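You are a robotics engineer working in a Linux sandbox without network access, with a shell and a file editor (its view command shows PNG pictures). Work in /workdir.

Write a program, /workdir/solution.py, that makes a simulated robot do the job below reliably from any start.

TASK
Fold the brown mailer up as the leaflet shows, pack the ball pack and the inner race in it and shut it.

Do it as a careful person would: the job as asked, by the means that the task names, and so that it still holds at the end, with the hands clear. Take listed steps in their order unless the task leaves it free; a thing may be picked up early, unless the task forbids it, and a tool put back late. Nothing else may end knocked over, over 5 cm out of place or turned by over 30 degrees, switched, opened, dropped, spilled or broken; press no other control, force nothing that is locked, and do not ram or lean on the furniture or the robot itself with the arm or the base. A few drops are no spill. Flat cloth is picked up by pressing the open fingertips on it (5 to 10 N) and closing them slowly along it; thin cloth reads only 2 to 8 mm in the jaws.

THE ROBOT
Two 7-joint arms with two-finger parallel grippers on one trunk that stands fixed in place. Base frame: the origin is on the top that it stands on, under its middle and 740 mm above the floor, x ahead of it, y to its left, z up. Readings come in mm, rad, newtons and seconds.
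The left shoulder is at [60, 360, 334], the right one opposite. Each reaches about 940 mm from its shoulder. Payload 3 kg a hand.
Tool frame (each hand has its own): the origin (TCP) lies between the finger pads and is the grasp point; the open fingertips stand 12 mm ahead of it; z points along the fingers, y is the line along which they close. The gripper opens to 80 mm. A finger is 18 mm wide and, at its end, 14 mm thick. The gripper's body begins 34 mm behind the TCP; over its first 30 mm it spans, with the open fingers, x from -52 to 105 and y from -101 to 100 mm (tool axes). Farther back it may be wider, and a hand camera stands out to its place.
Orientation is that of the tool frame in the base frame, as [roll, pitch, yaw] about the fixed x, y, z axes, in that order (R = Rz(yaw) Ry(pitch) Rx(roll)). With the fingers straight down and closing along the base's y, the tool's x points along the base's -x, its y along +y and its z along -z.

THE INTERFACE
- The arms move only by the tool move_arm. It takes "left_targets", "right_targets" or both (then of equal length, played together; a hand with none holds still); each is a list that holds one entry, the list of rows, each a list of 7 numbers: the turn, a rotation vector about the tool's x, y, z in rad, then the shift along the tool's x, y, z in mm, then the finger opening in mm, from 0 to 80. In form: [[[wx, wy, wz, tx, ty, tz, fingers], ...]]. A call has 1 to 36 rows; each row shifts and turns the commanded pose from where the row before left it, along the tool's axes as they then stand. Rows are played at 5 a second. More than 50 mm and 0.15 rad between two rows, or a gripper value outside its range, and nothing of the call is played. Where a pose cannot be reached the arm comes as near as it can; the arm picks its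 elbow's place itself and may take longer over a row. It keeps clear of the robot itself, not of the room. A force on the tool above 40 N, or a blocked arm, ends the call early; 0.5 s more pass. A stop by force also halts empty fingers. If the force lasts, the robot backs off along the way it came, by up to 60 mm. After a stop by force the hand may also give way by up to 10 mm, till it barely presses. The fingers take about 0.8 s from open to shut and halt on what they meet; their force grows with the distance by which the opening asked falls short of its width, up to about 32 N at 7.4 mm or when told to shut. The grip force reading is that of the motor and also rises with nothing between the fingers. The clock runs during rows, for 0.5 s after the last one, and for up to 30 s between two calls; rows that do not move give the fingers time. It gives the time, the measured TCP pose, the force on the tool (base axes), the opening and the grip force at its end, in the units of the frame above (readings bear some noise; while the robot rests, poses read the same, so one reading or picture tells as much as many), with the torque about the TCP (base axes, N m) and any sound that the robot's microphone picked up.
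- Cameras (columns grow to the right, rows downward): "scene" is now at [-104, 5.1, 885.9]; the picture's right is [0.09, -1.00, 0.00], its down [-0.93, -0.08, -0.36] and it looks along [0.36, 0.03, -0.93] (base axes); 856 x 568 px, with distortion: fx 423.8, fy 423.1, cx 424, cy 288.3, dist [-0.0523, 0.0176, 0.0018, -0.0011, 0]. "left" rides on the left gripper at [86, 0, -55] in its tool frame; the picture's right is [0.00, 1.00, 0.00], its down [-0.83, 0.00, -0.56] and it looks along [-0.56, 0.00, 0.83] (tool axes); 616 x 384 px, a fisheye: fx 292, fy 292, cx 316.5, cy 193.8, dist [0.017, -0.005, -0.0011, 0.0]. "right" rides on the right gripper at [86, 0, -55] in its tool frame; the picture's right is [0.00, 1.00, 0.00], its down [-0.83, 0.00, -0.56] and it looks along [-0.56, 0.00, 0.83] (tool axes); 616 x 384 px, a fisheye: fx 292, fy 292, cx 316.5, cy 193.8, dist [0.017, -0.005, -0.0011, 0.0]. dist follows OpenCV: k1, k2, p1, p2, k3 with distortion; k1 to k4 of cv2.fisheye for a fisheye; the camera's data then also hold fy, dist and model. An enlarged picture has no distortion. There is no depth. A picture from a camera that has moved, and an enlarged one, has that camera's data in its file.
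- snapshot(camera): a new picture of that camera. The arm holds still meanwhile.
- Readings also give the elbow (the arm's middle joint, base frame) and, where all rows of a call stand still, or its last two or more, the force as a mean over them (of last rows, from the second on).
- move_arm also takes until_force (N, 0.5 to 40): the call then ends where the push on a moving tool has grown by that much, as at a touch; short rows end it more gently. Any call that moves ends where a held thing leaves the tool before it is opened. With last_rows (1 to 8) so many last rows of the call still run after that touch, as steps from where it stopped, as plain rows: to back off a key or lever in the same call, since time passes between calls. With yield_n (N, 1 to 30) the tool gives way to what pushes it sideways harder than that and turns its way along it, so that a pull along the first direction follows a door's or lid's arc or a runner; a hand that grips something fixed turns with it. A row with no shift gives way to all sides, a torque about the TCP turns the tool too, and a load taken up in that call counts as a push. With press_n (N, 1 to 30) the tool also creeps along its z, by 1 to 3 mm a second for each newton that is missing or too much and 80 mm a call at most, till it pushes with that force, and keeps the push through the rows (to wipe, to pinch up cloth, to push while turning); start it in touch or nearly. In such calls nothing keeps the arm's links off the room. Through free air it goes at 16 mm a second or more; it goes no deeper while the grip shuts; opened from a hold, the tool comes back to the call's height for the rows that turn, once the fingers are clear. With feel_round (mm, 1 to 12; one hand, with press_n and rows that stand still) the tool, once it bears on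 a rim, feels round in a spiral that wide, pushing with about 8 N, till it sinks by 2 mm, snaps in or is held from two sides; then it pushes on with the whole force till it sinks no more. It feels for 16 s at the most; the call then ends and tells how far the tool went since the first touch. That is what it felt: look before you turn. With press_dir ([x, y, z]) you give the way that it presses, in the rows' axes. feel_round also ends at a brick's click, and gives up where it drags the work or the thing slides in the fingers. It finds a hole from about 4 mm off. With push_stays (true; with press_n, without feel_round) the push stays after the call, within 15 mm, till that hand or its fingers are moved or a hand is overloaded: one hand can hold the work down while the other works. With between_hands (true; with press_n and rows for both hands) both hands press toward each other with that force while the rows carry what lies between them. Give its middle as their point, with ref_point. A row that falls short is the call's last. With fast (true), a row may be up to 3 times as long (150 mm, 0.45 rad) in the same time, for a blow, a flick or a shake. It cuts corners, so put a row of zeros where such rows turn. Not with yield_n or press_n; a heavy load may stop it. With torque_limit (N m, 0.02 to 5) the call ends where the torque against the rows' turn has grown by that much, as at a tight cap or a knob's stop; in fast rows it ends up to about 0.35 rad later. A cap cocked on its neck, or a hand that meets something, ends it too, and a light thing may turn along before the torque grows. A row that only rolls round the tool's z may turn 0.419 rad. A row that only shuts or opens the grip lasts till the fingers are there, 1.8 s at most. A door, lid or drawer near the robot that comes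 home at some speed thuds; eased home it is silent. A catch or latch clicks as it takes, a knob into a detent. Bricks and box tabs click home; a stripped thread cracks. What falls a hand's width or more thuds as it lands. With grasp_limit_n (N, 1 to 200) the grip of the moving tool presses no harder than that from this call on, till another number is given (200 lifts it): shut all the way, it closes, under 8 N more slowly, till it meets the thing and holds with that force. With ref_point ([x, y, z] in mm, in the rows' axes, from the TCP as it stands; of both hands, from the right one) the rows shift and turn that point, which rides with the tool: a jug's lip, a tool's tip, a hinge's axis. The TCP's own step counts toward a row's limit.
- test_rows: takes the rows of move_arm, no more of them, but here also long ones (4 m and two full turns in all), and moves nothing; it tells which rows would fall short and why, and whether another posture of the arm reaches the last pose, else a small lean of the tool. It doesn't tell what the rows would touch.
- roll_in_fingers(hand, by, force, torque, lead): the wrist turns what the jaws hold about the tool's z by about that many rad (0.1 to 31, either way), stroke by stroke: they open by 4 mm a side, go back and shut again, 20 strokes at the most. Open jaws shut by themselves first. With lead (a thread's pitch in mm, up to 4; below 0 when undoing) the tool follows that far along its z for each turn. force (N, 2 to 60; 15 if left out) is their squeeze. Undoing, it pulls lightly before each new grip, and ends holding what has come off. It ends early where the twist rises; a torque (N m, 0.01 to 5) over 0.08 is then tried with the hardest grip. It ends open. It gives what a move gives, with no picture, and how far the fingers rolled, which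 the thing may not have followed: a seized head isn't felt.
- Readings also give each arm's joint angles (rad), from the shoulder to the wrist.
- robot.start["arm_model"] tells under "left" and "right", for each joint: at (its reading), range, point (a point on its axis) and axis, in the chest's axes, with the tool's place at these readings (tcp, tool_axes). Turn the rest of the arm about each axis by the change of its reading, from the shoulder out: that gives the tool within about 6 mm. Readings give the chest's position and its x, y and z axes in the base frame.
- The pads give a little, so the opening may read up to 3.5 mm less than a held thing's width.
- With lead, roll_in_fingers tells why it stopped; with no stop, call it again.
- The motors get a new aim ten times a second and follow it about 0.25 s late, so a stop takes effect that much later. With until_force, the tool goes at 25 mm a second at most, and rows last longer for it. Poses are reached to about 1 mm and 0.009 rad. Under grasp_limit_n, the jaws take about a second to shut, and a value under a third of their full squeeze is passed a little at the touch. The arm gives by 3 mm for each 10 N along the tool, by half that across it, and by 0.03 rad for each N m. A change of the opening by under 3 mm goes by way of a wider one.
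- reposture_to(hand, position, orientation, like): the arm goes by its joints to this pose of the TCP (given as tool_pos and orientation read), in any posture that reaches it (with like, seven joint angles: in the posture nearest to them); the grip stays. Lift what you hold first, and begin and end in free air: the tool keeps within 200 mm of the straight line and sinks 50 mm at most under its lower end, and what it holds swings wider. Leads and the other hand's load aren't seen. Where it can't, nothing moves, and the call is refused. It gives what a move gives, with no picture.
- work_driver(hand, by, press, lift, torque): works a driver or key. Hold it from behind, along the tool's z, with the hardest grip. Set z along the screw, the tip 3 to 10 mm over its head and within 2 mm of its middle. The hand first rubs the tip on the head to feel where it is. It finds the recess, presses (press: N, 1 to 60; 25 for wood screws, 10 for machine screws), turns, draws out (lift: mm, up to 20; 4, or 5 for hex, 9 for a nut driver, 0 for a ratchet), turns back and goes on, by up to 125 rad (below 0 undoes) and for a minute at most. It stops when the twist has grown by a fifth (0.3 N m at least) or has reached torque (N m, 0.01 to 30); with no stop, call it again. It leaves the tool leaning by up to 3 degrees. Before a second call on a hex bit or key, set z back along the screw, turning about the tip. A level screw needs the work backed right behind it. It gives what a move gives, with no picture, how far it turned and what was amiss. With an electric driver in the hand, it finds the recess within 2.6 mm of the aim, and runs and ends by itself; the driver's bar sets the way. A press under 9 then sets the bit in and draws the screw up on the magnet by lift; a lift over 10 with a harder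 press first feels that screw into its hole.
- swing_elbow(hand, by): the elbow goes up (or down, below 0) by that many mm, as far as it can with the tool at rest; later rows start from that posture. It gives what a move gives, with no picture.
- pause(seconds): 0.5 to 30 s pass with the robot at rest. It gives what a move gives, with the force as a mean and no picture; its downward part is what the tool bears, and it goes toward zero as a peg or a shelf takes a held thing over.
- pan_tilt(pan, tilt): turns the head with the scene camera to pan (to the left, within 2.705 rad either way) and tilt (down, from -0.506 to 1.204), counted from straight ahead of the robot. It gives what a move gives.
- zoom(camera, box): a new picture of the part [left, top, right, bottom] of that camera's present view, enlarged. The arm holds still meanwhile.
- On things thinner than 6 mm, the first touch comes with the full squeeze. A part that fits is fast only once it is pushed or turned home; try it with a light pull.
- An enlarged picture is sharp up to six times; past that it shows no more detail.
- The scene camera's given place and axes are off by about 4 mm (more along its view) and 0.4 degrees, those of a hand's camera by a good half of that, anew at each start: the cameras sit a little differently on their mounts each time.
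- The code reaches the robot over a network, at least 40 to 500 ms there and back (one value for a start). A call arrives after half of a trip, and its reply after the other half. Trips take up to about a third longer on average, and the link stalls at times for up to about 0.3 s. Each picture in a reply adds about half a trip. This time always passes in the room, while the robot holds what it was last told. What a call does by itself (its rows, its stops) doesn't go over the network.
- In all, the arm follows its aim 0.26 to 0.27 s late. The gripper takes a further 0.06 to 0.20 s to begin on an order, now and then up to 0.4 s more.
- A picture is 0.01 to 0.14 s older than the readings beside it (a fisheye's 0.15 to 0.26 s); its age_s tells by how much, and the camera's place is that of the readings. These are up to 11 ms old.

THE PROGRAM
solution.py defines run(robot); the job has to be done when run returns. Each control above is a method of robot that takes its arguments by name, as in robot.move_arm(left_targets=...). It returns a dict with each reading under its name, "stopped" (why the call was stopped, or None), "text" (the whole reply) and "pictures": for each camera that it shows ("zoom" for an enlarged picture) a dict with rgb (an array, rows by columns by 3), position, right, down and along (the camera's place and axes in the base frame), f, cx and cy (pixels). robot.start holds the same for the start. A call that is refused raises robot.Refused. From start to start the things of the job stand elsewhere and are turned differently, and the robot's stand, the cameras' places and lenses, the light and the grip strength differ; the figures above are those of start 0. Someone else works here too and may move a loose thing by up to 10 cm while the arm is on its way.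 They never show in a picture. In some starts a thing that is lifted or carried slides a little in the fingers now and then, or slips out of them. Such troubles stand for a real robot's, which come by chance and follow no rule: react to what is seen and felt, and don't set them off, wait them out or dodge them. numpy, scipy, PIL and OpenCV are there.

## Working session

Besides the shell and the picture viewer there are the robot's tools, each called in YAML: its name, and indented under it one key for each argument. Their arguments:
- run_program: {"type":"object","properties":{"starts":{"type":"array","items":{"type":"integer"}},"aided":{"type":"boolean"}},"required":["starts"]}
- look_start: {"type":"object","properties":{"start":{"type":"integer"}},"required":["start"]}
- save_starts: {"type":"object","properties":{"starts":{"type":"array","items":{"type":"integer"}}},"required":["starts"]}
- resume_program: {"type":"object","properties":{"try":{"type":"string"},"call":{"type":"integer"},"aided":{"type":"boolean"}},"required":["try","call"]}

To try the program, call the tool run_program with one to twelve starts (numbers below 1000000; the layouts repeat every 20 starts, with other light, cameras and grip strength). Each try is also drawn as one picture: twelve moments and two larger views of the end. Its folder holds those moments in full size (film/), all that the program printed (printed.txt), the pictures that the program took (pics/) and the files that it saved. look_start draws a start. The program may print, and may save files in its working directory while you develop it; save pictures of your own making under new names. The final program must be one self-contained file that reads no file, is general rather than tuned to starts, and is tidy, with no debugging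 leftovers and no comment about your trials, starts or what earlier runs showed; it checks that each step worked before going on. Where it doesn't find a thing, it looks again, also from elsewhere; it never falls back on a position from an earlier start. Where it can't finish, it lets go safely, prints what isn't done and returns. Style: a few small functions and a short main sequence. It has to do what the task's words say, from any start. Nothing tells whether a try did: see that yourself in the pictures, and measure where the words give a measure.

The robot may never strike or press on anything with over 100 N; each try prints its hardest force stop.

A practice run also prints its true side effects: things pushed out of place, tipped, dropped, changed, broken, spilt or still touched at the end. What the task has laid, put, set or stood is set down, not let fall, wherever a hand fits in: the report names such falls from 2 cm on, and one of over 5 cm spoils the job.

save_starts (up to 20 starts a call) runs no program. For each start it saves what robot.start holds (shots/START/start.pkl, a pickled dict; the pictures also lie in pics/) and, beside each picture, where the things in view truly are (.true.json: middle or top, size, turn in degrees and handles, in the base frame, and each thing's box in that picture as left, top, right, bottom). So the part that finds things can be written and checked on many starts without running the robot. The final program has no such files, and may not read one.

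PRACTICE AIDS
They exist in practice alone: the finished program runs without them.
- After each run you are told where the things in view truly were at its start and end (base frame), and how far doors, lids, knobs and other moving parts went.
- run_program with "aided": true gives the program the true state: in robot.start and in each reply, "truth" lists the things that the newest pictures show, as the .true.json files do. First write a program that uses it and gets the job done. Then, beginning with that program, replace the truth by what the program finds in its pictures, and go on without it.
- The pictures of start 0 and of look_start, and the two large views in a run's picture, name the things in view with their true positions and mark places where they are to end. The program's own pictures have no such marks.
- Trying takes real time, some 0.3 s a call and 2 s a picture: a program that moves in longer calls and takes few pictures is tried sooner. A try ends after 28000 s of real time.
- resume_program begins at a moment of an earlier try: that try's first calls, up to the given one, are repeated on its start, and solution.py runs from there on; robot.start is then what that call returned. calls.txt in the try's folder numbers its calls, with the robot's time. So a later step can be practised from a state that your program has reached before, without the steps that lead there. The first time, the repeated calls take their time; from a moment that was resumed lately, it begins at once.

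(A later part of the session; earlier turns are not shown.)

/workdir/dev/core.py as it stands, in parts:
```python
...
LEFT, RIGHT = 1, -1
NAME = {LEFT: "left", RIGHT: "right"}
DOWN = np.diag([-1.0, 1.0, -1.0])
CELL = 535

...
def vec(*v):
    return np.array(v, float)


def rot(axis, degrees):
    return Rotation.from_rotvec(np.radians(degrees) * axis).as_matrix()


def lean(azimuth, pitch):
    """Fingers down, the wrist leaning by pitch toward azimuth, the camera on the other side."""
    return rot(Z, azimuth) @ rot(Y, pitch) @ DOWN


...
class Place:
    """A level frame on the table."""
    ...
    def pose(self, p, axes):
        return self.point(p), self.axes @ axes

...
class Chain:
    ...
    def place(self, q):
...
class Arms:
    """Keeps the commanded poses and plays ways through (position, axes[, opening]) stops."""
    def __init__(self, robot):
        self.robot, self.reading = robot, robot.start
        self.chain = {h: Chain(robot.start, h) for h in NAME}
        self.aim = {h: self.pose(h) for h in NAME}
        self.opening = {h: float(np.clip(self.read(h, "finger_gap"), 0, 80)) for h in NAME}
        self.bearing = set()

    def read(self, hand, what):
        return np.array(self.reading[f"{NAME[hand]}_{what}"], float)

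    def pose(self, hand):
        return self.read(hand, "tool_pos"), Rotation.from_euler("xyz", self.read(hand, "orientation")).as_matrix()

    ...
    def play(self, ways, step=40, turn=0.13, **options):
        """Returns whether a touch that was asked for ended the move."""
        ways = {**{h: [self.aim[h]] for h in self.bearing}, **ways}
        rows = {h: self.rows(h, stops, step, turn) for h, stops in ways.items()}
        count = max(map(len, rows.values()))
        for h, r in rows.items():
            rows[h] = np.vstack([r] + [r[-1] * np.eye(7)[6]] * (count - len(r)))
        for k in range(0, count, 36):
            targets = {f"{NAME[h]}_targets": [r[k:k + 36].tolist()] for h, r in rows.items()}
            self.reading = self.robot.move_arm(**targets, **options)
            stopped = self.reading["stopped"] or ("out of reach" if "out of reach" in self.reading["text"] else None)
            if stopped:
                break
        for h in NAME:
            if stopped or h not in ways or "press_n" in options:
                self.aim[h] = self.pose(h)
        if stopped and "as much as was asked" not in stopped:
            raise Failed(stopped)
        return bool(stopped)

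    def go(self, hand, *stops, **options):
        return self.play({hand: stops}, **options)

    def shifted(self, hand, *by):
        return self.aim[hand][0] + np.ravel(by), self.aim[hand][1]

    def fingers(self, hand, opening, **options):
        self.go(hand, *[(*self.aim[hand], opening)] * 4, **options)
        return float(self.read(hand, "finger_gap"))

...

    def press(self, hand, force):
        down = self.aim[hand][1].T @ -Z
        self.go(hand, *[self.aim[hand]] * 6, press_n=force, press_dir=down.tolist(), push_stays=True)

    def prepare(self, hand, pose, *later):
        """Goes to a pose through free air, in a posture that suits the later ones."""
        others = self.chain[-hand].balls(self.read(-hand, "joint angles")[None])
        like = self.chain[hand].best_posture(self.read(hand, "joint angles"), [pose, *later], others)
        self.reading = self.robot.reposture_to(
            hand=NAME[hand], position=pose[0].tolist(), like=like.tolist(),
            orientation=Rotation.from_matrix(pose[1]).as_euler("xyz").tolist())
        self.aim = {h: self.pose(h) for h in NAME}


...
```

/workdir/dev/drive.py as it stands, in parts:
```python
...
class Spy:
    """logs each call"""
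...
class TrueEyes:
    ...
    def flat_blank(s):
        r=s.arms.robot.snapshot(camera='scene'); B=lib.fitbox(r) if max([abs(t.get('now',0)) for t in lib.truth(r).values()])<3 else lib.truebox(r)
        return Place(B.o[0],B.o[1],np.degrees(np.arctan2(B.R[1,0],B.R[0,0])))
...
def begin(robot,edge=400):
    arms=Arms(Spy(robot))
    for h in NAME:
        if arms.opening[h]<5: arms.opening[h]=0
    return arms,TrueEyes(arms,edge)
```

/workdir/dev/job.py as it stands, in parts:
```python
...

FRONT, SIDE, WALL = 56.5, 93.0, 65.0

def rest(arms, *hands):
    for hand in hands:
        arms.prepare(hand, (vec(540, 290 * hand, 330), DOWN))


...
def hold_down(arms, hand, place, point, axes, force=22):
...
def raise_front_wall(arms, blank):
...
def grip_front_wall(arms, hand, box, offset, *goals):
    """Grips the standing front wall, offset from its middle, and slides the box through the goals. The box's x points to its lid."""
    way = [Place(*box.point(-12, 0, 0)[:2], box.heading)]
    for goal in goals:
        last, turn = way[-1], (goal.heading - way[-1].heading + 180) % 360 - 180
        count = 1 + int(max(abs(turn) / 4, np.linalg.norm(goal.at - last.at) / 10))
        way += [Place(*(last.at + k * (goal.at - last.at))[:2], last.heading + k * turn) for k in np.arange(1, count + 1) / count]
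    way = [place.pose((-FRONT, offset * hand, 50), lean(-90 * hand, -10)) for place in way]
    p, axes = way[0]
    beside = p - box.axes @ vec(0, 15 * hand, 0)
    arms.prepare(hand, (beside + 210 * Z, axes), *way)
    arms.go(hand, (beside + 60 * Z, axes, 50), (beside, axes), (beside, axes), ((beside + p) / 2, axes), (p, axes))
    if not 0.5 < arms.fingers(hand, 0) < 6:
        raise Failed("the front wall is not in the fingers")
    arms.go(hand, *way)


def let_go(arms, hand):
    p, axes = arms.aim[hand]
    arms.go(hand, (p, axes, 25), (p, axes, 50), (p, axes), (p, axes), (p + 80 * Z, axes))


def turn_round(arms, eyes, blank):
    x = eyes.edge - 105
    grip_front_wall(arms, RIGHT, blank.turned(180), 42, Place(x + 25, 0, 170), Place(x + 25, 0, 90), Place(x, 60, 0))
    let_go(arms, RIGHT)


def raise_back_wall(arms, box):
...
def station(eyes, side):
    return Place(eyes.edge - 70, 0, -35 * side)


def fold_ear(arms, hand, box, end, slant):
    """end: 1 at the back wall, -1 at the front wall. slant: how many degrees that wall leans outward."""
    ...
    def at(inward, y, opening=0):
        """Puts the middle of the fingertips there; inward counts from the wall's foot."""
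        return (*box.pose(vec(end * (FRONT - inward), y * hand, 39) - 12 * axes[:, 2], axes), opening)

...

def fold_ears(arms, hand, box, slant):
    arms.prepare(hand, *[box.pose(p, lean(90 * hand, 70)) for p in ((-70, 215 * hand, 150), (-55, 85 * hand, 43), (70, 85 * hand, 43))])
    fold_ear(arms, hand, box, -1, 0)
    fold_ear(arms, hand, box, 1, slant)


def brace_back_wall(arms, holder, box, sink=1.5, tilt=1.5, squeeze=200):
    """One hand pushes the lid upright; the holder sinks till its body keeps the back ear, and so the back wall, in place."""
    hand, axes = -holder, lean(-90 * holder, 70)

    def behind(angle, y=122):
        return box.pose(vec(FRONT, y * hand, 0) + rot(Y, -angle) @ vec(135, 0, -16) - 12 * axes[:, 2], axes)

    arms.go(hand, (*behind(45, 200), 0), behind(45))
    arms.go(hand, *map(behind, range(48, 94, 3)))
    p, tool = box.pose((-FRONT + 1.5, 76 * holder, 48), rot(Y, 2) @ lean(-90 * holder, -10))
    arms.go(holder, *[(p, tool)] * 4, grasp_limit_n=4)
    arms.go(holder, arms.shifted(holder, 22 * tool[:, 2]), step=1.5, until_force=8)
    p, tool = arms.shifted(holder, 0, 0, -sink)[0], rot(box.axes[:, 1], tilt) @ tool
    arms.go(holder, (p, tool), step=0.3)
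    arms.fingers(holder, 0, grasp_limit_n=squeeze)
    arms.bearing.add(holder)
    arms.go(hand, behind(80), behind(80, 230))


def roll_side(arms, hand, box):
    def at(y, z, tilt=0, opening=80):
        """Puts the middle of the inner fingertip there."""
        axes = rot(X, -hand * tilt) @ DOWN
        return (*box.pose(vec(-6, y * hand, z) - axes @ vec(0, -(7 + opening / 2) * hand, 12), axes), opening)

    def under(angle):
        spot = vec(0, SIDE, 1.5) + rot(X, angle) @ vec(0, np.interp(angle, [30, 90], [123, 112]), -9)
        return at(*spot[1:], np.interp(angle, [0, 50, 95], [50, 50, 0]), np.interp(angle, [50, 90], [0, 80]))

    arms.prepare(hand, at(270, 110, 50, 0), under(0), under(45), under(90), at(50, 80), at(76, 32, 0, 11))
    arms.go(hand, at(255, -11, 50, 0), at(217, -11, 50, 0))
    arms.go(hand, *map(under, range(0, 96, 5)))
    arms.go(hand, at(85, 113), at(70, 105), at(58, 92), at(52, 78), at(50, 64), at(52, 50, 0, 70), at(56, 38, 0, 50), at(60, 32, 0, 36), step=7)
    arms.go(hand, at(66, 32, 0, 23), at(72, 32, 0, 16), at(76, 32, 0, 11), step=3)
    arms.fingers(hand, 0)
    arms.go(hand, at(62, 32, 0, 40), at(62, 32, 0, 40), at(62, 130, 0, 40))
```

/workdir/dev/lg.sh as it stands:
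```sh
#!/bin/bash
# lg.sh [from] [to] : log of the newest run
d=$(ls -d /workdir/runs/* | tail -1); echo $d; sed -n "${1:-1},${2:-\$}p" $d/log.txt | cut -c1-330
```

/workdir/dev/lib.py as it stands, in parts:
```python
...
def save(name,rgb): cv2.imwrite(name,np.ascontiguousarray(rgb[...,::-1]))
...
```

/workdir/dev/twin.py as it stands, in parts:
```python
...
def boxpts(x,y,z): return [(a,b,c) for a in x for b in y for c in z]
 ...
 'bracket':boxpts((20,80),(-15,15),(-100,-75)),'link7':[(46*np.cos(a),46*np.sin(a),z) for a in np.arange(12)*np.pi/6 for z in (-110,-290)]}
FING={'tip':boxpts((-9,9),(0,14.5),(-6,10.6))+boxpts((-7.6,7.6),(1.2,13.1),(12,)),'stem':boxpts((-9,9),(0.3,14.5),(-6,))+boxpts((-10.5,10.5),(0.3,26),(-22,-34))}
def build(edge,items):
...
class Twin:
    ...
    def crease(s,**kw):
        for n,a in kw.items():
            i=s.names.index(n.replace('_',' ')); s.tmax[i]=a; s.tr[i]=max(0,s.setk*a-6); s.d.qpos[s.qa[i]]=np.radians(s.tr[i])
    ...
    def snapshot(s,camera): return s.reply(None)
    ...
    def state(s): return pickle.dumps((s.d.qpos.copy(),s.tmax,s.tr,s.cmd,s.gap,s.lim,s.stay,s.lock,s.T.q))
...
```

```bash
cd /workdir; ls runs/033_start0/pics runs/033_start0/film; python - <<'E'
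from PIL import Image
import glob
f=sorted(glob.glob('/workdir/runs/033_start0/pics/*right.png'))[-2:]
print(f)
ims=[Image.open(x) for x in f]
S=Image.new('RGB',(616*2,384*4))
for k,i in enumerate(ims): S.paste(i.resize((1232,768),Image.LANCZOS),(0,768*k))
S.save('/workdir/pics/m.png')
E
```

```text
runs/033_start0/film:
00_268s.png
01_268s.png
02_269s.png
03_285s.png
04_294s.png
05_309s.png
06_327s.png
07_340s.png
08_362s.png
09_384s.png
10_386s.png
11_387s.png

runs/033_start0/pics:
134_scene.json
134_scene.png
135_scene.json
135_scene.png
145_scene.json
145_scene.png
150_scene.json
150_scene.png
163_scene.json
163_scene.png
172_right.json
172_right.png
186_right.json
186_right.png
188_scene.json
188_scene.png
['/workdir/runs/033_start0/pics/172_right.png', '/workdir/runs/033_start0/pics/186_right.png']
```

View /workdir/pics/m.png

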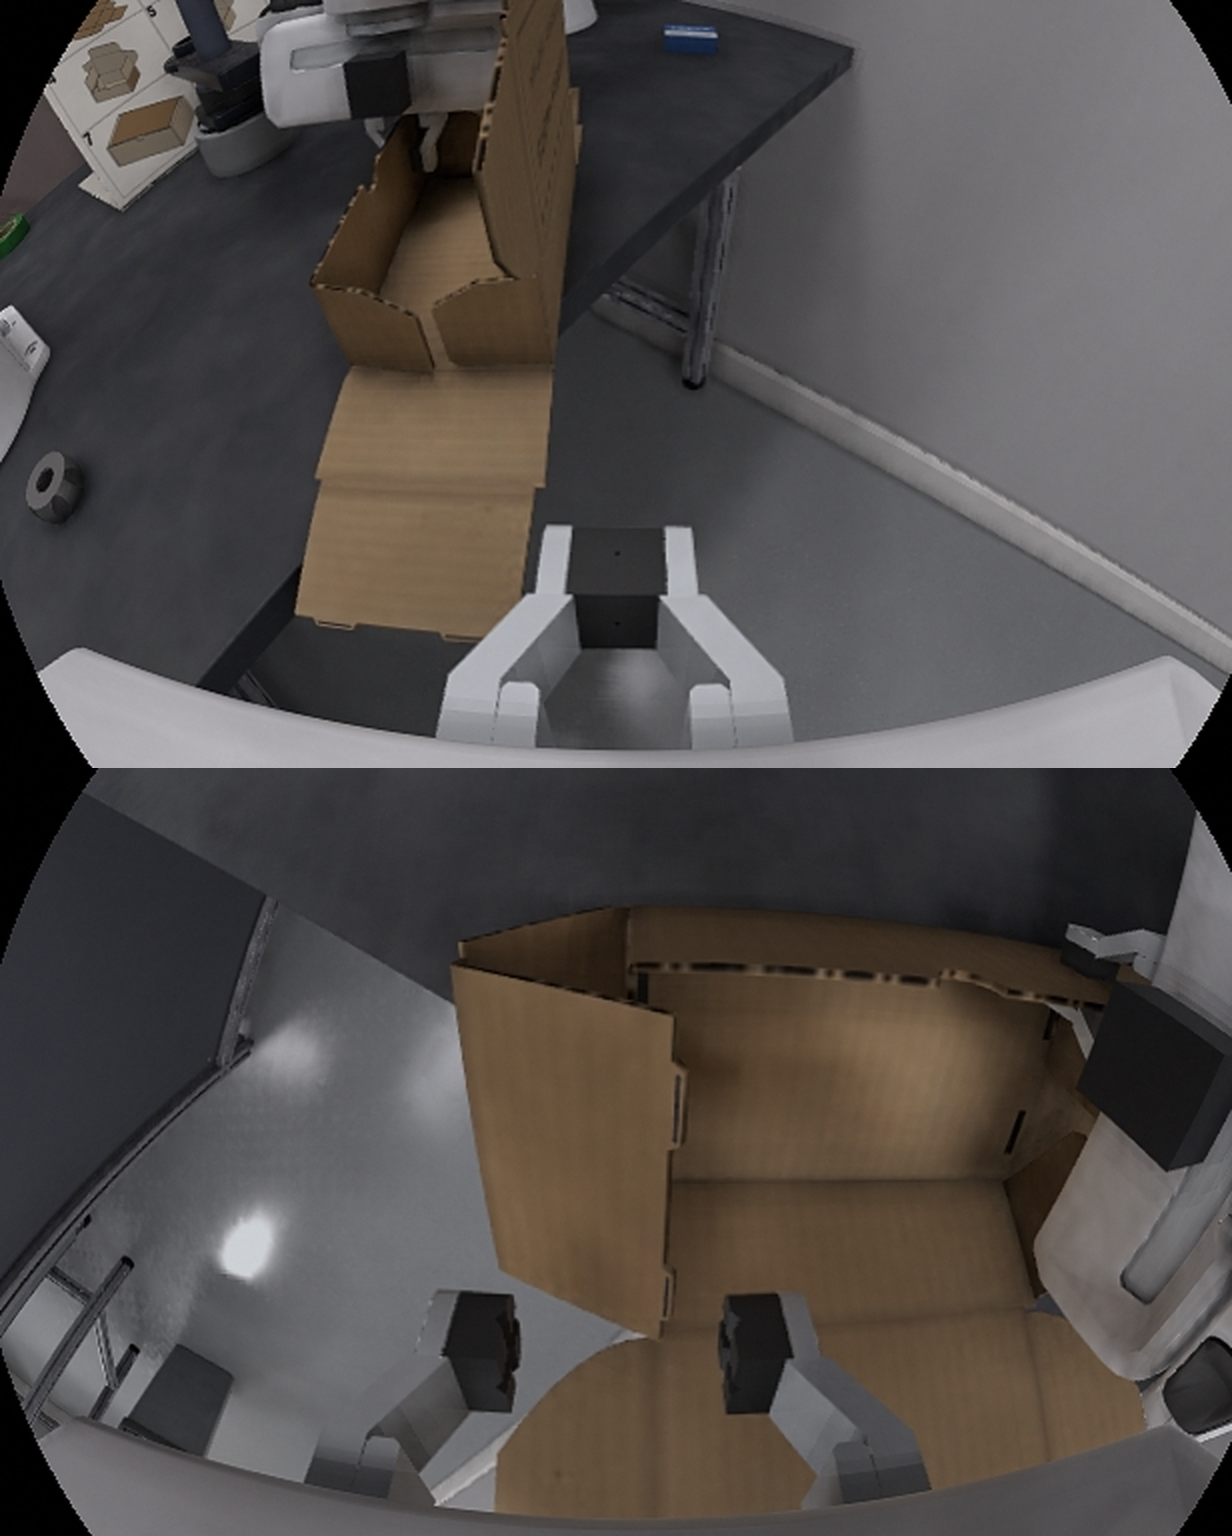

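```bash
cd /workdir/dev
python - <<'E'
s=open('job.py').read()
s=s.replace("place.pose((-FRONT, offset * hand, 50), lean(-90 * hand, -10))","place.pose((-FRONT, offset * hand, 38), lean(-90 * hand, -10))")
s=s.replace("""    arms.go(hand, (beside + 60 * Z, axes, 50), (beside, axes), (beside, axes), ((beside + p) / 2, axes), (p, axes))
    if not""","""    arms.go(hand, (beside + 70 * Z, axes, 50), (beside + 8 * Z, axes), (beside + 8 * Z, axes), ((beside + p) / 2 + 8 * Z, axes), (p + 8 * Z, axes))
    arms.go(hand, *[(p + 8 * Z, axes, 8)] * 4, (p + 4 * Z, axes), (p, axes), (p, axes))
    if not""")
a=s.index("def brace_back_wall"); b=s.index("def roll_side")
s=s[:a]+'''def brace_back_wall(arms, holder, box, sink=3.5, beyond=1.5):
    """One hand pushes the lid upright; the holder tilts till its body keeps the back ear, and so the back wall, in place."""
    hand, axes = -holder, lean(-90 * holder, 70)

    def behind(angle, y=122):
        return box.pose(vec(FRONT, y * hand, 0) + rot(Y, -angle) @ vec(135, 0, -16) - 12 * axes[:, 2], axes)

    arms.go(hand, (*behind(45, 200), 0), behind(45))
    arms.go(hand, *map(behind, range(48, 94, 3)))
    height = arms.pose(holder)[0][2]
    tilt = np.degrees((height + 34.2 - 63) / 98) + beyond
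    p, tool = box.pose((-FRONT + 1.5, 84 * holder, height - sink), rot(Y, tilt) @ lean(-90 * holder, -10))
    arms.go(holder, (p, tool), turn=0.012)
    arms.bearing.add(holder)
    arms.go(hand, behind(80), behind(80, 230))


'''+s[b:]
s=s.replace("def fold_ears(arms, hand, box, slant):","def fold_ears(arms, hand, box, slants):")
s=s.replace("""    fold_ear(arms, hand, box, -1, 0)
    fold_ear(arms, hand, box, 1, slant)
""","""    for end, slant in slants.items():
        fold_ear(arms, hand, box, end, slant)
""")
s=s.replace("((-70, 215 * hand, 150), (-55, 85 * hand, 43), (70, 85 * hand, 43))])","((70 * min(slants), 215 * hand, 150), (-55, 85 * hand, 43), (70, 85 * hand, 43))])")
s=s.replace("""    p, axes = arms.aim[hand]
    arms.go(hand, (p, axes, 25)""","""    arms.bearing.discard(hand)
    p, axes = arms.pose(hand)
    arms.go(hand, (p, axes, 25)""")
s=s.replace("(p + 80 * Z, axes))\n\n\ndef turn_round","(p + 92 * Z, axes))\n\n\ndef turn_round")
open('job.py','w').write(s)
s=open('core.py').read()
s=s.replace("""        self.aim = {h: self.pose(h) for h in NAME}


def fingertip""","""        self.aim.update({h: self.pose(h) for h in NAME if h not in self.bearing})


def fingertip""")
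open('core.py','w').write(s)
s=open('twin.py').read()
s=s.replace("'stem':boxpts((-9,9),(0.3,14.5),(-6,))+boxpts((-10.5,10.5),(0.3,26),(-22,-34))","'stem':boxpts((-9,9),(8,14.5),(-6,))+boxpts((-10.5,10.5),(14,26),(-22,-34))")
open('twin.py','w').write(s)
E
cat > t2.py <<'E'
from drive import *
import twin,time
if os.path.exists('log.txt'): os.remove('log.txt')
T=twin.Twin(330,0,270+20,400); T.crease(front_wall=125,back_wall=116,left_back_ear=158,right_front_ear=158,right_back_ear=158); T.film=True
arms=Arms(Spy(T)); eyes=TrueEyes(arms)
try:
    rest(arms,LEFT,RIGHT)
    box=station(eyes,RIGHT); grip_front_wall(arms,LEFT,eyes.box(),84,box); 
    arms.prepare(RIGHT,box.pose((70,-215,150),lean(-90,70)),box.pose((70,-85,43),lean(-90,70))); arms.go(RIGHT,box.pose((70,-200,43),lean(-90,70)));T.frames=[]
    brace_back_wall(arms,LEFT,box)
    T.frames=[]; roll_side(arms,RIGHT,box); let_go(arms,LEFT)
except Failed as e: print('FAILED',e)
open('/tmp/s2.pkl','wb').write(T.state())
E
time python t2.py; cat log.txt | cut -c1-300
```

```text
  [arm] grip_front:81 {'astray': 71} {}
  [arm] grip_front:82 {'l q4': 7} {'l': [0.9, 0.2, 0.1, 2.9, -0.0, -0.2, -0.2]}
  [arm] grip_front:83 {'l q4': 7} {'l': [0.9, 0.3, 0.1, 2.9, -0.0, -0.2, -0.2]}
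  [hits] grip_front:84 {('left back ear/0', 'Hleft body'): 5.4}
  [arm] grip_front:84 {'l q4': 9} {'l': [0.9, 0.3, 0.1, 2.9, -0.0, -0.2, -0.2]}
  [hits] grip_front:86 {('left back ear/0', 'Hleft body'): 6.4}
  [arm] grip_front:86 {'l q4': 9} {'l': [1.1, 0.3, 0.1, 2.9, 0.2, -0.2, -0.1]}
  [hits]  {('left back ear/0', 'Hleft body'): 7.9}
  [hits] brace_back:155 {('front wall/0', 'Hleft body'): 10.1, ('left front ear/0', 'Hleft body'): 10.1}
  [hits] brace_back:156 {('front wall/0', 'Hleft body'): 10.9, ('left front ear/0', 'Hleft body'): 10.9}
  [hits] brace_back:160 {('left front ear/0', 'Hleft body'): 14.7, ('lid/0', 'Hleft body'): 15.3, ('left lid wing/0', 'Hleft body'): 15.3, ('left back ear/0', 'Hleft body'): 15.4}
  [hits] brace_back:162 {('lid/0', 'Hleft body'): 17.1, ('left lid wing/0', 'Hleft body'): 17.1, ('left back ear/0', 'Hleft body'): 17.1}
  [hits] roll_side:175 {('left back ear/0', 'Hleft body'): 18.4}
  [hits] roll_side:176 {('left back ear/0', 'Hleft body'): 18.7}
  [hits] roll_side:177 {('left back ear/0', 'Hleft body'): 20.2}
  [hits] roll_side:178 {('left back ear/0', 'Hleft body'): 24.7}
  [hits] roll_side:179 {('left back ear/0', 'Hleft body'): 29.2}
  [hits] roll_side:180 {('left back ear/0', 'Hleft body'): 30.3, ('left front ear/0', 'Hleft body'): 30.4, ('front wall/0', 'Hleft body'): 30.9}
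  [hits] roll_side:181 {('front wall/0', 'Hleft body'): 31.6, ('left front ear/0', 'Hleft body'): 31.6, ('left back ear/0', 'Hleft body'): 31.6}
  [hits] let_go:92 {('left back ear/0', 'Hleft body'): 33.1}
  [arm] let_go:92 {'l q4': 9} {'l': [-0.0, -0.3, 1.3, 2.9, 1.0, 0.3, -0.7]}
1 0 repo rest:8 l p[540.0,289.9,330.0] F[0,0,0] g80.0 [0.1,-0.2,-0.0,2.3,-0.0,1.0,0.1]  | F67 B58 rfe86 rbe86 lbe86 @330,0,2 y290 t0
2 1 repo rest:8 r p[540.0,-290.0,330.0] F[0,0,0] g80.0 [0.1,-0.2,-0.0,2.3,-0.0,1.0,0.1]  | F67 B56 rfe86 rbe86 lbe86 @330,-0,2 y290 t0
3 1 snap    | F67 B56 rfe86 rbe86 lbe86 @330,-0,2 y290 t0
4 1 repo grip_front_w:81 l p[242.1,41.3,248.0] F[0,0,0] g80.0 [0.5,-0.6,0.6,2.8,0.5,0.7,-0.6]  | F67 B56 rfe86 rbe86 lbe86 @330,-0,2 y290 t0
5 3 move grip_front_w:82 l p[236.9,55.5,46.0] F[0,0,0] g50.0   | F67 B57 rfe86 rbe86 lbe86 @330,-0,2 y290 t0
6 5 move grip_front_w:83 l p[237.0,55.5,38.4] F[1,0,1] g8.5   | F73 B57 rfe86 rbe86 lbe86 @329,3,2 y291 t0
7 6 move grip_front_w:84 l p[236.9,55.5,38.2] F[0,0,0] g2.7   | F89 B56 rfe86 rbe86 lbe86 @318,-2,2 y290 t0
8 8 move grip_front_w:86 l p[235.5,36.4,38.2] F[0,0,1] g2.9   | F89 B57 rfe86 rbe86 lbe86 @329,1,2 y305 t1
9 8 repo  r p[510.6,-136.0,150.0] F[0,0,0] g80.0 [0.1,0.5,0.0,2.0,1.0,1.5,0.5]  | F89 B56 rfe86 rbe86 lbe87 @329,1,2 y305 t1
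10 9 move  r p[502.1,-123.7,43.0] F[0,0,0] g80.0   | F88 B56 rfe86 rbe86 lbe86 @329,1,3 y305 t2
11 11 move brace_back_w:155 r p[540.2,-15.5,88.2] F[0,0,0] g0.0   | F88 B56 rfe86 rbe86 lbe86 @329,1,4 y305 t2
12 14 move brace_back_w:156 r p[460.1,-71.6,139.7] F[1,0,0] g-0.0   | F88 B92 rfe86 rbe86 lbe86 @329,0,4 y305 t1
13 17 move brace_back_w:160 l p[236.4,37.6,38.9] F[-3,-1,13] g2.9   | F92 B91 rfe86 rbe86 rw6 lbe88 @328,-0,4 y304 t2
14 18 move brace_back_w:162 l p[236.9,37.4,39.3] F[1,-2,15] g2.9  r p[546.6,-142.9,134.3] F[0,0,0] g0.0   | F92 B91 rfe86 rbe86 lbe92 @328,0,4 y305 t3
15 19 repo roll_side:175 r p[487.8,-235.8,112.4] F[0,0,0] g-0.0 [-0.4,0.4,0.4,2.3,0.6,1.1,-1.0]  | F92 B91 rfe86 rbe86 lbe92 @328,0,4 y305 t3
16 20 move roll_side:176 l p[236.7,37.8,39.3] F[0,0,15] g2.9  r p[457.4,-192.4,-8.7] F[0,0,0] g-0.0   | F92 B91 rfe86 rbe86 lbe99 @328,2,4 y305 t2
17 25 move roll_side:177 l p[236.7,37.8,39.2] F[0,0,14] g2.9  r p[405.0,-117.6,126.1] F[1,-1,1] g79.9   | F92 B90 rfe90 rbe90 ro90 rt5 ri5 lbe102 @328,2,4 y305 t2
18 29 move roll_side:178 l p[236.7,37.5,39.1] F[0,-1,14] g3.0  r p[373.6,-72.7,44.5] F[-1,2,2] g36.3   | F91 B90 rfe89 rbe89 ro88 rt63 ri93 lbe106 @329,2,4 y305 t2
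19 30 move roll_side:179 l p[236.9,37.5,39.3] F[1,-2,15] g3.0  r p[375.6,-75.6,43.8] F[-2,2,-1] g11.4   | F91 B91 rfe90 rbe90 ro90 rt64 ri115 lbe105 @329,2,4 y305 t2
20 32 move roll_side:180 l p[237.0,37.5,39.2] F[2,-2,14] g3.0  r p[375.4,-75.5,44.0] F[-3,3,0] g9.0   | F91 B90 rfe90 rbe90 ro90 rt60 ri120 lbe105 @329,2,4 y305 t3
21 33 move roll_side:181 l p[236.9,37.8,39.2] F[1,0,14] g2.9  r p[376.1,-76.3,142.0] F[0,0,0] g40.0   | F92 B90 rfe88 rbe86 ro46 rt38 ri64 lbe103 @329,1,4 y305 t2
22 35 move let_go:92 l p[237.0,38.0,131.3] F[0,0,0] g50.0   | F66 B48 rfe86 rbe86 ro46 rt37 ri64 lbe86 @338,0,36 y311 t38
real	0m48.895s
user	0m46.717s
sys	0m0.491s
```

```bash
cd /workdir/dev; python - <<'E'
s=open('job.py').read()
s=s.replace("place.pose((-FRONT, offset * hand, 38), lean(-90 * hand, -10))","place.pose((-FRONT, offset * hand, GRIP), lean(-90 * hand, -10))")
s=s.replace("FRONT, SIDE, WALL = 56.5, 93.0, 65.0","FRONT, SIDE, WALL, GRIP = 56.5, 93.0, 65.0, 37.5")
s=s.replace("""    arms.go(hand, *way)


def let_go""","""    arms.go(hand, *way, (way[-1][0] - 1.5 * Z, way[-1][1]))
    arms.bearing.add(hand)


def let_go""")
s=s.replace("""    height = arms.pose(holder)[0][2]
    tilt = np.degrees((height + 34.2 - 63) / 98) + beyond
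    p, tool = box.pose((-FRONT + 1.5, 84 * holder, height - sink), rot(Y, tilt) @ lean(-90 * holder, -10))
    arms.go(holder, (p, tool), turn=0.012)
    arms.bearing.add(holder)
""","""    p, tool = box.pose((-FRONT + 1.5, 84 * holder, GRIP - sink), rot(Y, 5 + beyond) @ lean(-90 * holder, -10))
    arms.go(holder, (p, tool), turn=0.012)
""")
a=s.index("def let_go"); b=s.index("def turn_round")
s=s[:a]+'''def let_go(arms, hand, box):
    arms.bearing.discard(hand)
    p, axes = arms.pose(hand)
    out = -box.axes[:, 0]
    arms.go(hand, (p + 2 * Z, axes, 20), (p + 5 * Z + 8 * out, axes, 50), (p + 8 * Z + 16 * out, axes, 60), (p + 10 * Z + 16 * out, axes),
            (p + 92 * Z + 30 * out, axes))


'''+s[b:]
s=s.replace("""Place(x, 60, 0))
    let_go(arms, RIGHT)""","""Place(x, 60, 0))
    let_go(arms, RIGHT, Place(x, 60, 0))""")
s=s.replace("""    arms.fingers(hand, 0)
    arms.go(hand, at(62, 32, 0, 40)""","""    arms.go(hand, at(76, 26, 0, 11), at(76, 22, 0, 11), step=0.8)
    arms.fingers(hand, 0)
    arms.go(hand, at(62, 32, 0, 40)""")
open('job.py','w').write(s)
E
sed -i 's/let_go(arms,LEFT)/let_go(arms,LEFT,box)/' t2.py; time python t2.py | grep -v "^  \[arm"; cat log.txt | cut -c1-300
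```

```text
  [hits] grip_front:84 {('left back ear/0', 'Hleft body'): 5.1}
  [hits] grip_front:86 {('left back ear/0', 'Hleft body'): 6.3}
  [hits]  {('left back ear/0', 'Hleft body'): 8.2}
  [hits]  {('left back ear/0', 'Hleft body'): 8.3}
  [hits] brace_back:158 {('left back ear/0', 'Hleft body'): 9.4}
  [hits] brace_back:159 {('left back ear/0', 'Hleft body'): 11.0, ('front wall/0', 'Hleft body'): 11.0, ('left front ear/0', 'Hleft body'): 11.0}
  [hits] brace_back:161 {('left back ear/0', 'Hleft body'): 14.9}
  [hits] brace_back:162 {('left back ear/0', 'Hleft body'): 17.1}
  [hits] roll_side:175 {('left back ear/0', 'Hleft body'): 18.4}
  [hits] roll_side:176 {('left back ear/0', 'Hleft body'): 18.7}
  [hits] roll_side:177 {('left back ear/0', 'Hleft body'): 20.2}
  [hits] roll_side:178 {('left back ear/0', 'Hleft body'): 24.7}
  [hits] roll_side:179 {('left back ear/0', 'Hleft body'): 29.2}
  [click right]
  [hits] roll_side:180 {('left back ear/0', 'Hleft body'): 30.3, ('front wall/0', 'Hleft body'): 30.9, ('right wall top/0', 'Hright body'): 32.2}
  [hits] roll_side:181 {('left back ear/0', 'Hleft body'): 33.4, ('right wall top/0', 'Hright body'): 33.4}
  [hits] roll_side:182 {('left back ear/0', 'Hleft body'): 34.7, ('right wall top/0', 'Hright body'): 34.7, ('front wall/0', 'Hleft body'): 35.2, ('left front ear/0', 'Hleft body'): 35.3}
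  [hits] let_go:94 {('left back ear/0', 'Hleft body'): 36.2}
1 0 repo rest:8 l p[540.0,289.9,330.0] F[0,0,0] g80.0 [0.1,-0.2,-0.0,2.3,-0.0,1.0,0.1]  | F67 B58 rfe86 rbe86 lbe86 @330,0,2 y290 t0
2 1 repo rest:8 r p[540.0,-290.0,330.0] F[0,0,0] g80.0 [0.1,-0.2,-0.0,2.3,-0.0,1.0,0.1]  | F67 B56 rfe86 rbe86 lbe86 @330,-0,2 y290 t0
3 1 snap    | F67 B56 rfe86 rbe86 lbe86 @330,-0,2 y290 t0
4 1 repo grip_front_w:81 l p[242.1,41.3,247.5] F[0,0,0] g80.0 [0.5,-0.6,0.6,2.8,0.5,0.7,-0.6]  | F67 B56 rfe86 rbe86 lbe86 @330,-0,2 y290 t0
5 3 move grip_front_w:82 l p[236.9,55.5,45.5] F[0,0,0] g50.0   | F67 B57 rfe86 rbe86 lbe86 @330,-0,2 y290 t0
6 5 move grip_front_w:83 l p[237.0,55.5,37.9] F[0,0,1] g8.5   | F74 B57 rfe86 rbe86 lbe86 @329,2,2 y291 t0
7 6 move grip_front_w:84 l p[236.9,55.5,37.7] F[0,0,1] g2.9   | F90 B50 rfe86 rbe86 lbe87 @318,-3,2 y290 t0
8 8 move grip_front_w:86 l p[235.5,36.4,36.5] F[0,0,2] g2.9   | F90 B48 rfe86 rbe86 lbe87 @329,1,2 y305 t0
9 8 repo  r p[510.6,-136.0,150.0] F[0,0,0] g80.0 [0.1,0.5,0.0,2.0,1.0,1.5,0.5]  | F90 B48 rfe86 rbe86 lbe87 @329,1,2 y305 t0
10 9 move  l p[235.5,36.4,36.2] F[0,0,1] g2.9  r p[502.1,-123.7,43.0] F[0,0,0] g80.0   | F89 B48 rfe86 rbe86 lbe87 @329,1,2 y305 t0
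11 11 move brace_back_w:158 l p[235.5,36.4,36.2] F[0,0,1] g2.9  r p[540.2,-15.5,88.2] F[0,0,0] g-0.0   | F89 B49 rfe86 rbe86 lbe87 @329,1,2 y305 t1
12 15 move brace_back_w:159 l p[235.4,36.3,35.9] F[-1,0,0] g2.9  r p[460.1,-71.6,139.8] F[1,0,0] g-0.0   | F90 B89 rfe86 rbe86 rw6 lbe86 @329,0,6 y305 t1
13 17 move brace_back_w:161 l p[236.5,37.5,38.2] F[-1,-1,14] g2.9   | F92 B90 L3 rfe86 rbe86 rw7 lbe87 @328,-0,5 y304 t2
14 18 move brace_back_w:162 l p[236.8,37.4,38.3] F[1,-2,15] g2.9  r p[546.6,-142.8,134.3] F[0,0,0] g-0.0   | F92 B90 rfe86 rbe86 rw3 lbe88 @328,0,4 y305 t2
15 19 repo roll_side:175 r p[487.8,-235.8,112.4] F[0,0,0] g0.0 [-0.4,0.4,0.4,2.3,0.6,1.1,-1.0]  | F92 B90 rfe86 rbe86 rw3 lbe88 @328,0,4 y305 t2
16 20 move roll_side:176 l p[236.6,37.7,38.4] F[0,0,15] g2.9  r p[457.4,-192.4,-8.7] F[0,0,0] g-0.0   | F92 B90 rfe86 rbe86 rw3 lbe95 @328,2,3 y305 t2
17 25 move roll_side:177 l p[236.6,37.7,38.3] F[0,0,14] g2.9  r p[405.0,-117.6,126.0] F[1,-1,0] g79.9   | F92 B89 rfe90 rbe90 ro90 rt5 ri4 rw3 lbe99 @328,2,3 y305 t2
18 29 move roll_side:178 l p[236.6,37.4,38.1] F[-1,-2,14] g3.0  r p[373.6,-72.7,44.5] F[-1,2,2] g36.3   | F91 B89 rfe89 rbe89 ro88 rt63 ri92 rw3 lbe103 @328,2,3 y305 t2
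19 30 move roll_side:179 l p[236.7,37.4,38.3] F[0,-2,15] g3.0  r p[375.6,-75.6,43.8] F[-2,3,-1] g11.4   | F91 B89 rfe90 rbe90 ro90 rt64 ri115 rw3 lbe103 @329,2,3 y305 t2
20 33 move roll_side:180 l p[236.5,37.4,37.5] F[-1,-1,12] g3.0  r p[375.6,-75.9,36.2] F[-2,1,7] g11.2   | F91 B89 rfe89 rbe89 ro90 rt90 ri90 rw3 lbe103 @329,2,3 y305 t2
21 35 move roll_side:181 l p[236.7,37.3,37.4] F[0,-2,12] g3.0  r p[375.5,-75.6,36.1] F[-2,2,7] g9.5   | F91 B89 rfe89 rbe89 ro90 rt90 ri90 rw3 lbe103 @329,2,3 y305 t2
22 36 move roll_side:182 l p[236.7,37.6,38.2] F[1,0,14] g3.0  r p[376.1,-76.3,142.0] F[0,0,0] g40.0   | F91 B89 rfe89 rbe89 ro90 rt90 ri90 rw3 lbe103 @329,2,4 y305 t2
23 38 move let_go:94 l p[212.2,20.4,130.2] F[0,0,0] g60.0   | F88 B88 rfe89 rbe89 ro90 rt90 ri90 rw3 lbe86 @329,2,2 y305 t0
real	0m48.934s
user	0m48.513s
sys	0m0.209s
```

```bash
cd /workdir; cat > solution.py <<'E'
import sys; sys.path.insert(0,'/workdir/dev')
from drive import *
def run(robot):
    arms,eyes=begin(robot)
    try:
        rest(arms,LEFT,RIGHT)
        raise_front_wall(arms,eyes.flat_blank()); turn_round(arms,eyes,eyes.flat_blank())
        raise_back_wall(arms,eyes.box())
        rest(arms,LEFT,RIGHT)
        box=station(eyes,LEFT); grip_front_wall(arms,RIGHT,eyes.box(),42,box); eyes.box()
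        fold_ears(arms,LEFT,box,{1:24}); let_go(arms,RIGHT,box); rest(arms,LEFT,RIGHT)
        box=station(eyes,RIGHT); grip_front_wall(arms,LEFT,eyes.box(),84,box); eyes.box()
        fold_ears(arms,RIGHT,box,{-1:0,1:26}); eyes.box()
        arms.robot.chunk=8
        brace_back_wall(arms,LEFT,box); arms.robot.snapshot(camera='right')
        roll_side(arms,RIGHT,box); print(arms.reading['text'][:300])
        arms.robot.snapshot(camera='right')
        let_go(arms,LEFT,box); rest(arms,LEFT,RIGHT)
    except Failed as e: print('FAILED',e)
    eyes.box()
E
```

```text
(no output)
```

resume_program:
  try: "025_start0"
  call: 44
  aided: true

```text
start 0: the program ran to its end; ended at 140 s after 10 calls; force stops 1, the hardest at 40 N; side effects: parcel is still touched; picture: runs/034_start0/film.png
truly, at the start (base frame, mm): brown mailer middle [230.0, -18.0, 2.0], turned 71.0 degrees; ball pack middle [259.0, 381.0, 10.0], turned 33.0 degrees; brown mailer inside top [226.0, -16.0, 3.0], turned 71.0 degrees; inner race middle [225.0, -296.0, 10.0], turned 119.0 degrees; brown mailer front wall middle [314.0, -46.0, 2.0], turned to 0.0 degrees (shut 90.0, open 0.0); brown mailer right front ear middle [350.0, 63.0, 2.0], turned to -0.0 degrees (shut 90.0, open 0.0); brown mailer left front ear middle [276.0, -155.0, 2.0], turned to -0.0 degrees (shut 90.0, open 0.0); brown mailer right inner wall middle [293.0, 169.0, 2.0], turned to 0.0 degrees (shut 90.0, open 0.0); brown mailer right wall top middle [282.0, 136.0, 2.0], turned to 0.0 degrees (shut 90.0, open 0.0)
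truly, at the end (base frame, mm): brown mailer middle [310.0, 25.0, 2.0], turned 106.0 degrees; ball pack middle [259.0, 381.0, 10.0], turned 33.0 degrees; brown mailer inside top [307.0, 24.0, 3.0], turned 106.0 degrees; inner race middle [225.0, -296.0, 10.0], turned 119.0 degrees; brown mailer left front ear middle [426.0, -62.0, 2.0], turned to 0.4 degrees (shut 90.0, open 0.0); brown mailer right outer wall middle [277.0, 147.0, 2.0], turned to 0.1 degrees (shut 90.0, open 0.0); brown mailer right back ear middle [195.0, 112.0, 2.0], turned to 0.3 degrees (shut 90.0, open 0.0); brown mailer front wall middle [396.0, 49.0, 2.0], turned to 0.6 degrees (shut 90.0, open 0.0); brown mailer back wall middle [225.0, 1.0, 2.0], turned to 0.0 degrees (shut 90.0, open 0.0); brown mailer right wall top middle [267.0, 181.0, 2.0], turned to -0.0 degrees (shut 90.0, open 0.0); brown mailer right front ear middle [364.0, 160.0, 2.0], turned to 0.0 degrees (shut 90.0, open 0.0); brown mailer right inner wall middle [257.0, 215.0, 2.0], turned to -0.0 degrees (shut 90.0, open 0.0); brown mailer left outer wall middle [344.0, -96.0, 2.0], turned to 0.0 degrees (shut 90.0, open 0.0); brown mailer left wall top middle [354.0, -131.0, 2.0], turned to 1.0 degrees (shut 90.0, open 0.0); brown mailer right lid wing middle [112.0, 80.0, 2.0], turned to 0.0 degrees (shut 90.0, open 0.0); brown mailer lid middle [140.0, -22.0, 2.0], turned to -0.0 degrees (shut 90.0, open 0.0)
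truly, parts that move: brown mailer front wall turns from 90 (shut) to 0 (open) degrees: 0 at the start, 0 to 0.6 on the way, 0.6 at the end; brown mailer right front ear turns from 90 (shut) to 0 (open) degrees: -0 at the start, -0 to -0 on the way, 0 at the end; brown mailer left front ear turns from 90 (shut) to 0 (open) degrees: -0 at the start, -0 to 0.4 on the way, 0.4 at the end; brown mailer right inner wall turns from 90 (shut) to 0 (open) degrees: 0 at the start, 0 to 0 on the way, -0 at the end; brown mailer right wall top turns from 90 (shut) to 0 (open) degrees: 0 at the start, 0 to 0 on the way, -0 at the end; brown mailer left back ear turns from 90 (shut) to 0 (open) degrees: 0 at the start, 0 to 0 on the way, 0 at the end; brown mailer left wall top turns from 90 (shut) to 0 (open) degrees: 1.3 at the start, 1 to 1.3 on the way, 1 at the end; brown mailer left outer wall turns from 90 (shut) to 0 (open) degrees: -0 at the start, -0 to 0.1 on the way, 0 at the end
FAILED stopped in row 6 (left hand): the force on the tool passed its limit at 40 N (the readings are from after the stop); the commanded pose is now the measured one
```

```bash
cd /workdir; dev/lg.sh | cut -c1-250
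```

```text
/workdir/runs/034_start0
1 121 repo rest:8 l p[540.0,289.6,329.7] F[0,0,0] g0.1 [0.1,-0.2,0.1,2.3,0.0,1.0,0.1]  |  @312,24,2 y105 t0
2 124 repo rest:8 r p[540.2,-290.5,330.0] F[1,0,0] g0.0 [0.2,-0.2,-0.0,2.3,-0.0,1.0,0.2]  |  @312,24,2 y105 t0
3 0 snap    |  @312,24,2 y105 t0
4 128 repo hold_down:46 l p[274.8,79.1,125.5] F[0,1,0] g0.1 [0.9,-0.1,0.1,2.8,-0.3,0.5,1.4]  |  @312,24,2 y105 t0
5 129 move hold_down:47 l p[275.8,81.3,21.2] F[0,0,0] g0.1   |  @312,24,2 y105 t0
6 132 move hold_down:48 l p[275.4,80.2,17.1] F[0,1,1] g0.1  stopped in row 8 (left hand): the force on the tool changed by as much as w |  @312,24,2 y105 t0
7 134 move hold_down:49 l p[275.5,80.3,15.9] F[-2,7,26]T0.21 g0.1   |  @312,24,2 y105 t0
8 137 repo raise_front_:63 r p[511.4,-48.4,123.3] F[0,0,-1] g0.0 [0.3,0.9,-0.0,1.5,0.9,1.9,0.5]  |  @312,24,2 y105 t0
9 140 move raise_front_:64 r p[456.1,-11.2,-15.7] F[0,0,-1] g0.0  stopped in row 6 (left hand): the force on the tool passed its limit at 40  |  @310,25,2 y106 t0
10 0 snap    |  @310,25,2 y106 t0
```

```bash
cd /workdir; python - <<'E'
s=open('dev/core.py').read()
a=s.index("    def press(self"); b=s.index("    def prepare(")
s=s[:a]+'''    def press(self, hand, force):
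        """Bears down on what the hand touches, and keeps that up while the other hand works."""
        self.go(hand, self.shifted(hand, 0, 0, -force / STIFFNESS), step=0.7)
        self.bearing.add(hand)

'''+s[b:]
s=s.replace("CELL = 535","CELL, STIFFNESS = 535, 3.3")
s=s.replace("""        ways = {**{h: [self.aim[h]] for h in self.bearing}, **ways}""","""        ways = {**{h: [self.aim[h]] for h in self.bearing}, **ways}""")
open('dev/core.py','w').write(s)
E
cat > solution.py <<'E'
import sys; sys.path.insert(0,'/workdir/dev')
from drive import *
def run(robot):
    arms,eyes=begin(robot)
    rest(arms,LEFT,RIGHT); blank=eyes.flat_blank(); hand=RIGHT
    hold_down(arms, -hand, blank, (-24, -58 * hand, 3), rot(X, -5 * hand) @ lean(0, -6), force=8)
    for lv in range(3):
        F=[]
        for k in range(10):
            try: arms.go(RIGHT,arms.shifted(RIGHT,0,0,35*(-1)**k)); F.append(np.round([*arms.read(LEFT,'force'),arms.read(LEFT,'tool_pos')[2]],1).tolist())
            except Failed as e: print(e)
        print(lv,[f[2] for f in F],[f[3] for f in F],F[-1],arms.aim[LEFT][0])
        if lv<2: arms.press(LEFT,6)
    print(arms.reading['text'])
E
```

```text
(no output)
```

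resume_program:
  try: "025_start0"
  call: 44
  aided: true

```text
start 0: the program ran to its end; ended at 169 s after 39 calls; force stops 0; side effects: parcel is still touched; picture: runs/035_start0/film.png
truly, at the start (base frame, mm): brown mailer middle [230.0, -18.0, 2.0], turned 71.0 degrees; ball pack middle [259.0, 381.0, 10.0], turned 33.0 degrees; brown mailer inside top [226.0, -16.0, 3.0], turned 71.0 degrees; inner race middle [225.0, -296.0, 10.0], turned 119.0 degrees; brown mailer front wall middle [314.0, -46.0, 2.0], turned to 0.0 degrees (shut 90.0, open 0.0); brown mailer right front ear middle [350.0, 63.0, 2.0], turned to -0.0 degrees (shut 90.0, open 0.0); brown mailer left front ear middle [276.0, -155.0, 2.0], turned to -0.0 degrees (shut 90.0, open 0.0); brown mailer right inner wall middle [293.0, 169.0, 2.0], turned to 0.0 degrees (shut 90.0, open 0.0); brown mailer right wall top middle [282.0, 136.0, 2.0], turned to 0.0 degrees (shut 90.0, open 0.0)
truly, at the end (base frame, mm): brown mailer middle [312.0, 24.0, 2.0], turned 106.0 degrees; ball pack middle [259.0, 381.0, 10.0], turned 33.0 degrees; brown mailer inside top [308.0, 23.0, 3.0], turned 106.0 degrees; inner race middle [225.0, -296.0, 10.0], turned 119.0 degrees; brown mailer right outer wall middle [278.0, 146.0, 2.0], turned to 0.0 degrees (shut 90.0, open 0.0); brown mailer right back ear middle [196.0, 111.0, 2.0], turned to 0.0 degrees (shut 90.0, open 0.0); brown mailer back wall middle [226.0, 0.0, 2.0], turned to 0.0 degrees (shut 90.0, open 0.0); brown mailer right wall top middle [268.0, 180.0, 2.0], turned to -0.0 degrees (shut 90.0, open 0.0); brown mailer right front ear middle [365.0, 158.0, 2.0], turned to 0.0 degrees (shut 90.0, open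 0.0); brown mailer front wall middle [397.0, 48.0, 2.0], turned to 0.0 degrees (shut 90.0, open 0.0); brown mailer right inner wall middle [259.0, 214.0, 2.0], turned to -0.0 degrees (shut 90.0, open 0.0); brown mailer right lid wing middle [113.0, 79.0, 2.0], turned to 0.0 degrees (shut 90.0, open 0.0); brown mailer lid middle [142.0, -23.0, 2.0], turned to -0.0 degrees (shut 90.0, open 0.0); brown mailer left outer wall middle [345.0, -97.0, 2.0], turned to -0.0 degrees (shut 90.0, open 0.0); brown mailer left back ear middle [258.0, -110.0, 2.0], turned to 0.0 degrees (shut 90.0, open 0.0); brown mailer left front ear middle [427.0, -63.0, 2.0], turned to 0.0 degrees (shut 90.0, open 0.0)
truly, parts that move: brown mailer front wall turns from 90 (shut) to 0 (open) degrees: 0 at the start, 0 to 0 on the way, 0 at the end; brown mailer right front ear turns from 90 (shut) to 0 (open) degrees: -0 at the start, -0 to -0 on the way, 0 at the end; brown mailer left front ear turns from 90 (shut) to 0 (open) degrees: -0 at the start, -0 to -0 on the way, 0 at the end; brown mailer right inner wall turns from 90 (shut) to 0 (open) degrees: 0 at the start, 0 to 0 on the way, -0 at the end; brown mailer right wall top turns from 90 (shut) to 0 (open) degrees: 0 at the start, 0 to 0 on the way, -0 at the end; brown mailer left back ear turns from 90 (shut) to 0 (open) degrees: 0 at the start, 0 to 0 on the way, 0 at the end; brown mailer left wall top turns from 90 (shut) to 0 (open) degrees: 1.3 at the start, 1.3 to 1.3 on the way, 1.3 at the end; brown mailer left outer wall turns from 90 (shut) to 0 (open) degrees: -0 at the start, -0 to -0 on the way, -0 at the end
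0 [4.6, 4.8, 6.4, 5.8, 4.4, 4.9, 5.5, 4.7, 5.2, 5.0] [16.3, 16.3, 16.3, 16.3, 16.3, 16.3, 16.3, 16.3, 16.3, 16.3] [-0.9, 0.3, 5.0, 16.3] [275.3  79.3  14.5]
1 [9.1, 9.2, 9.0, 9.1, 8.5, 9.6, 8.7, 8.7, 9.2, 10.2] [16.1, 16.1, 16.1, 16.1, 16.1, 16.1, 16.1, 16.1, 16.1, 16.1] [-0.4, 1.2, 10.2, 16.1] [275.3  79.3  12.7]
2 [16.4, 16.0, 15.7, 15.7, 15.6, 15.6, 15.5, 15.8, 15.6, 16.7] [15.9, 15.9, 15.9, 15.9, 15.9, 15.9, 15.9, 15.9, 15.9, 15.9] [-1.4, 4.4, 16.7, 15.9] [275.3  79.3  10.8]
time: 168.4
left_tool_pos: [275.5, 78.9, 15.9]
left_orientation: [3.058, 0.102, -2.882]
left_force: [-1.4, 4.4, 16.7]
left_wrist_torque: [-0.11, 0.11, -0.04]
left_finger_gap: 0.1
left_gripper_force: 22.1
left_joint angles: [0.99, 0.33, -0.141, 2.74, -0.658, 0.134, 1.775]
left_elbow: [168.5, 216.9, 607.7]
right_tool_pos: [540.8, -290.3, 330.0]
right_orientation: [-3.139, -0.002, -3.14]
right_force: [-0.2, 0.3, 0.3]
right_wrist_torque: [-0.01, 0.03, -0.01]
right_finger_gap: 0.0
right_gripper_force: 21.9
right_joint angles: [0.141, -0.178, 0.003, 2.278, -0.003, 1.044, 0.145]
right_elbow: [82.3, -354.4, 660.1]
left joints allow a turn about the tool's z of: [5.76, -1.745]
right joints allow a turn about the tool's z of: [1.92, -3.84]
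chest position: [-0.1, 0.1, 334.0]
chest axes: [[1.0, 0.0, 0.0002], [0.0, 1.0, 0.0], [-0.0002, 0.0, 1.0]]
head pan, tilt: [0.091, 1.203]
```

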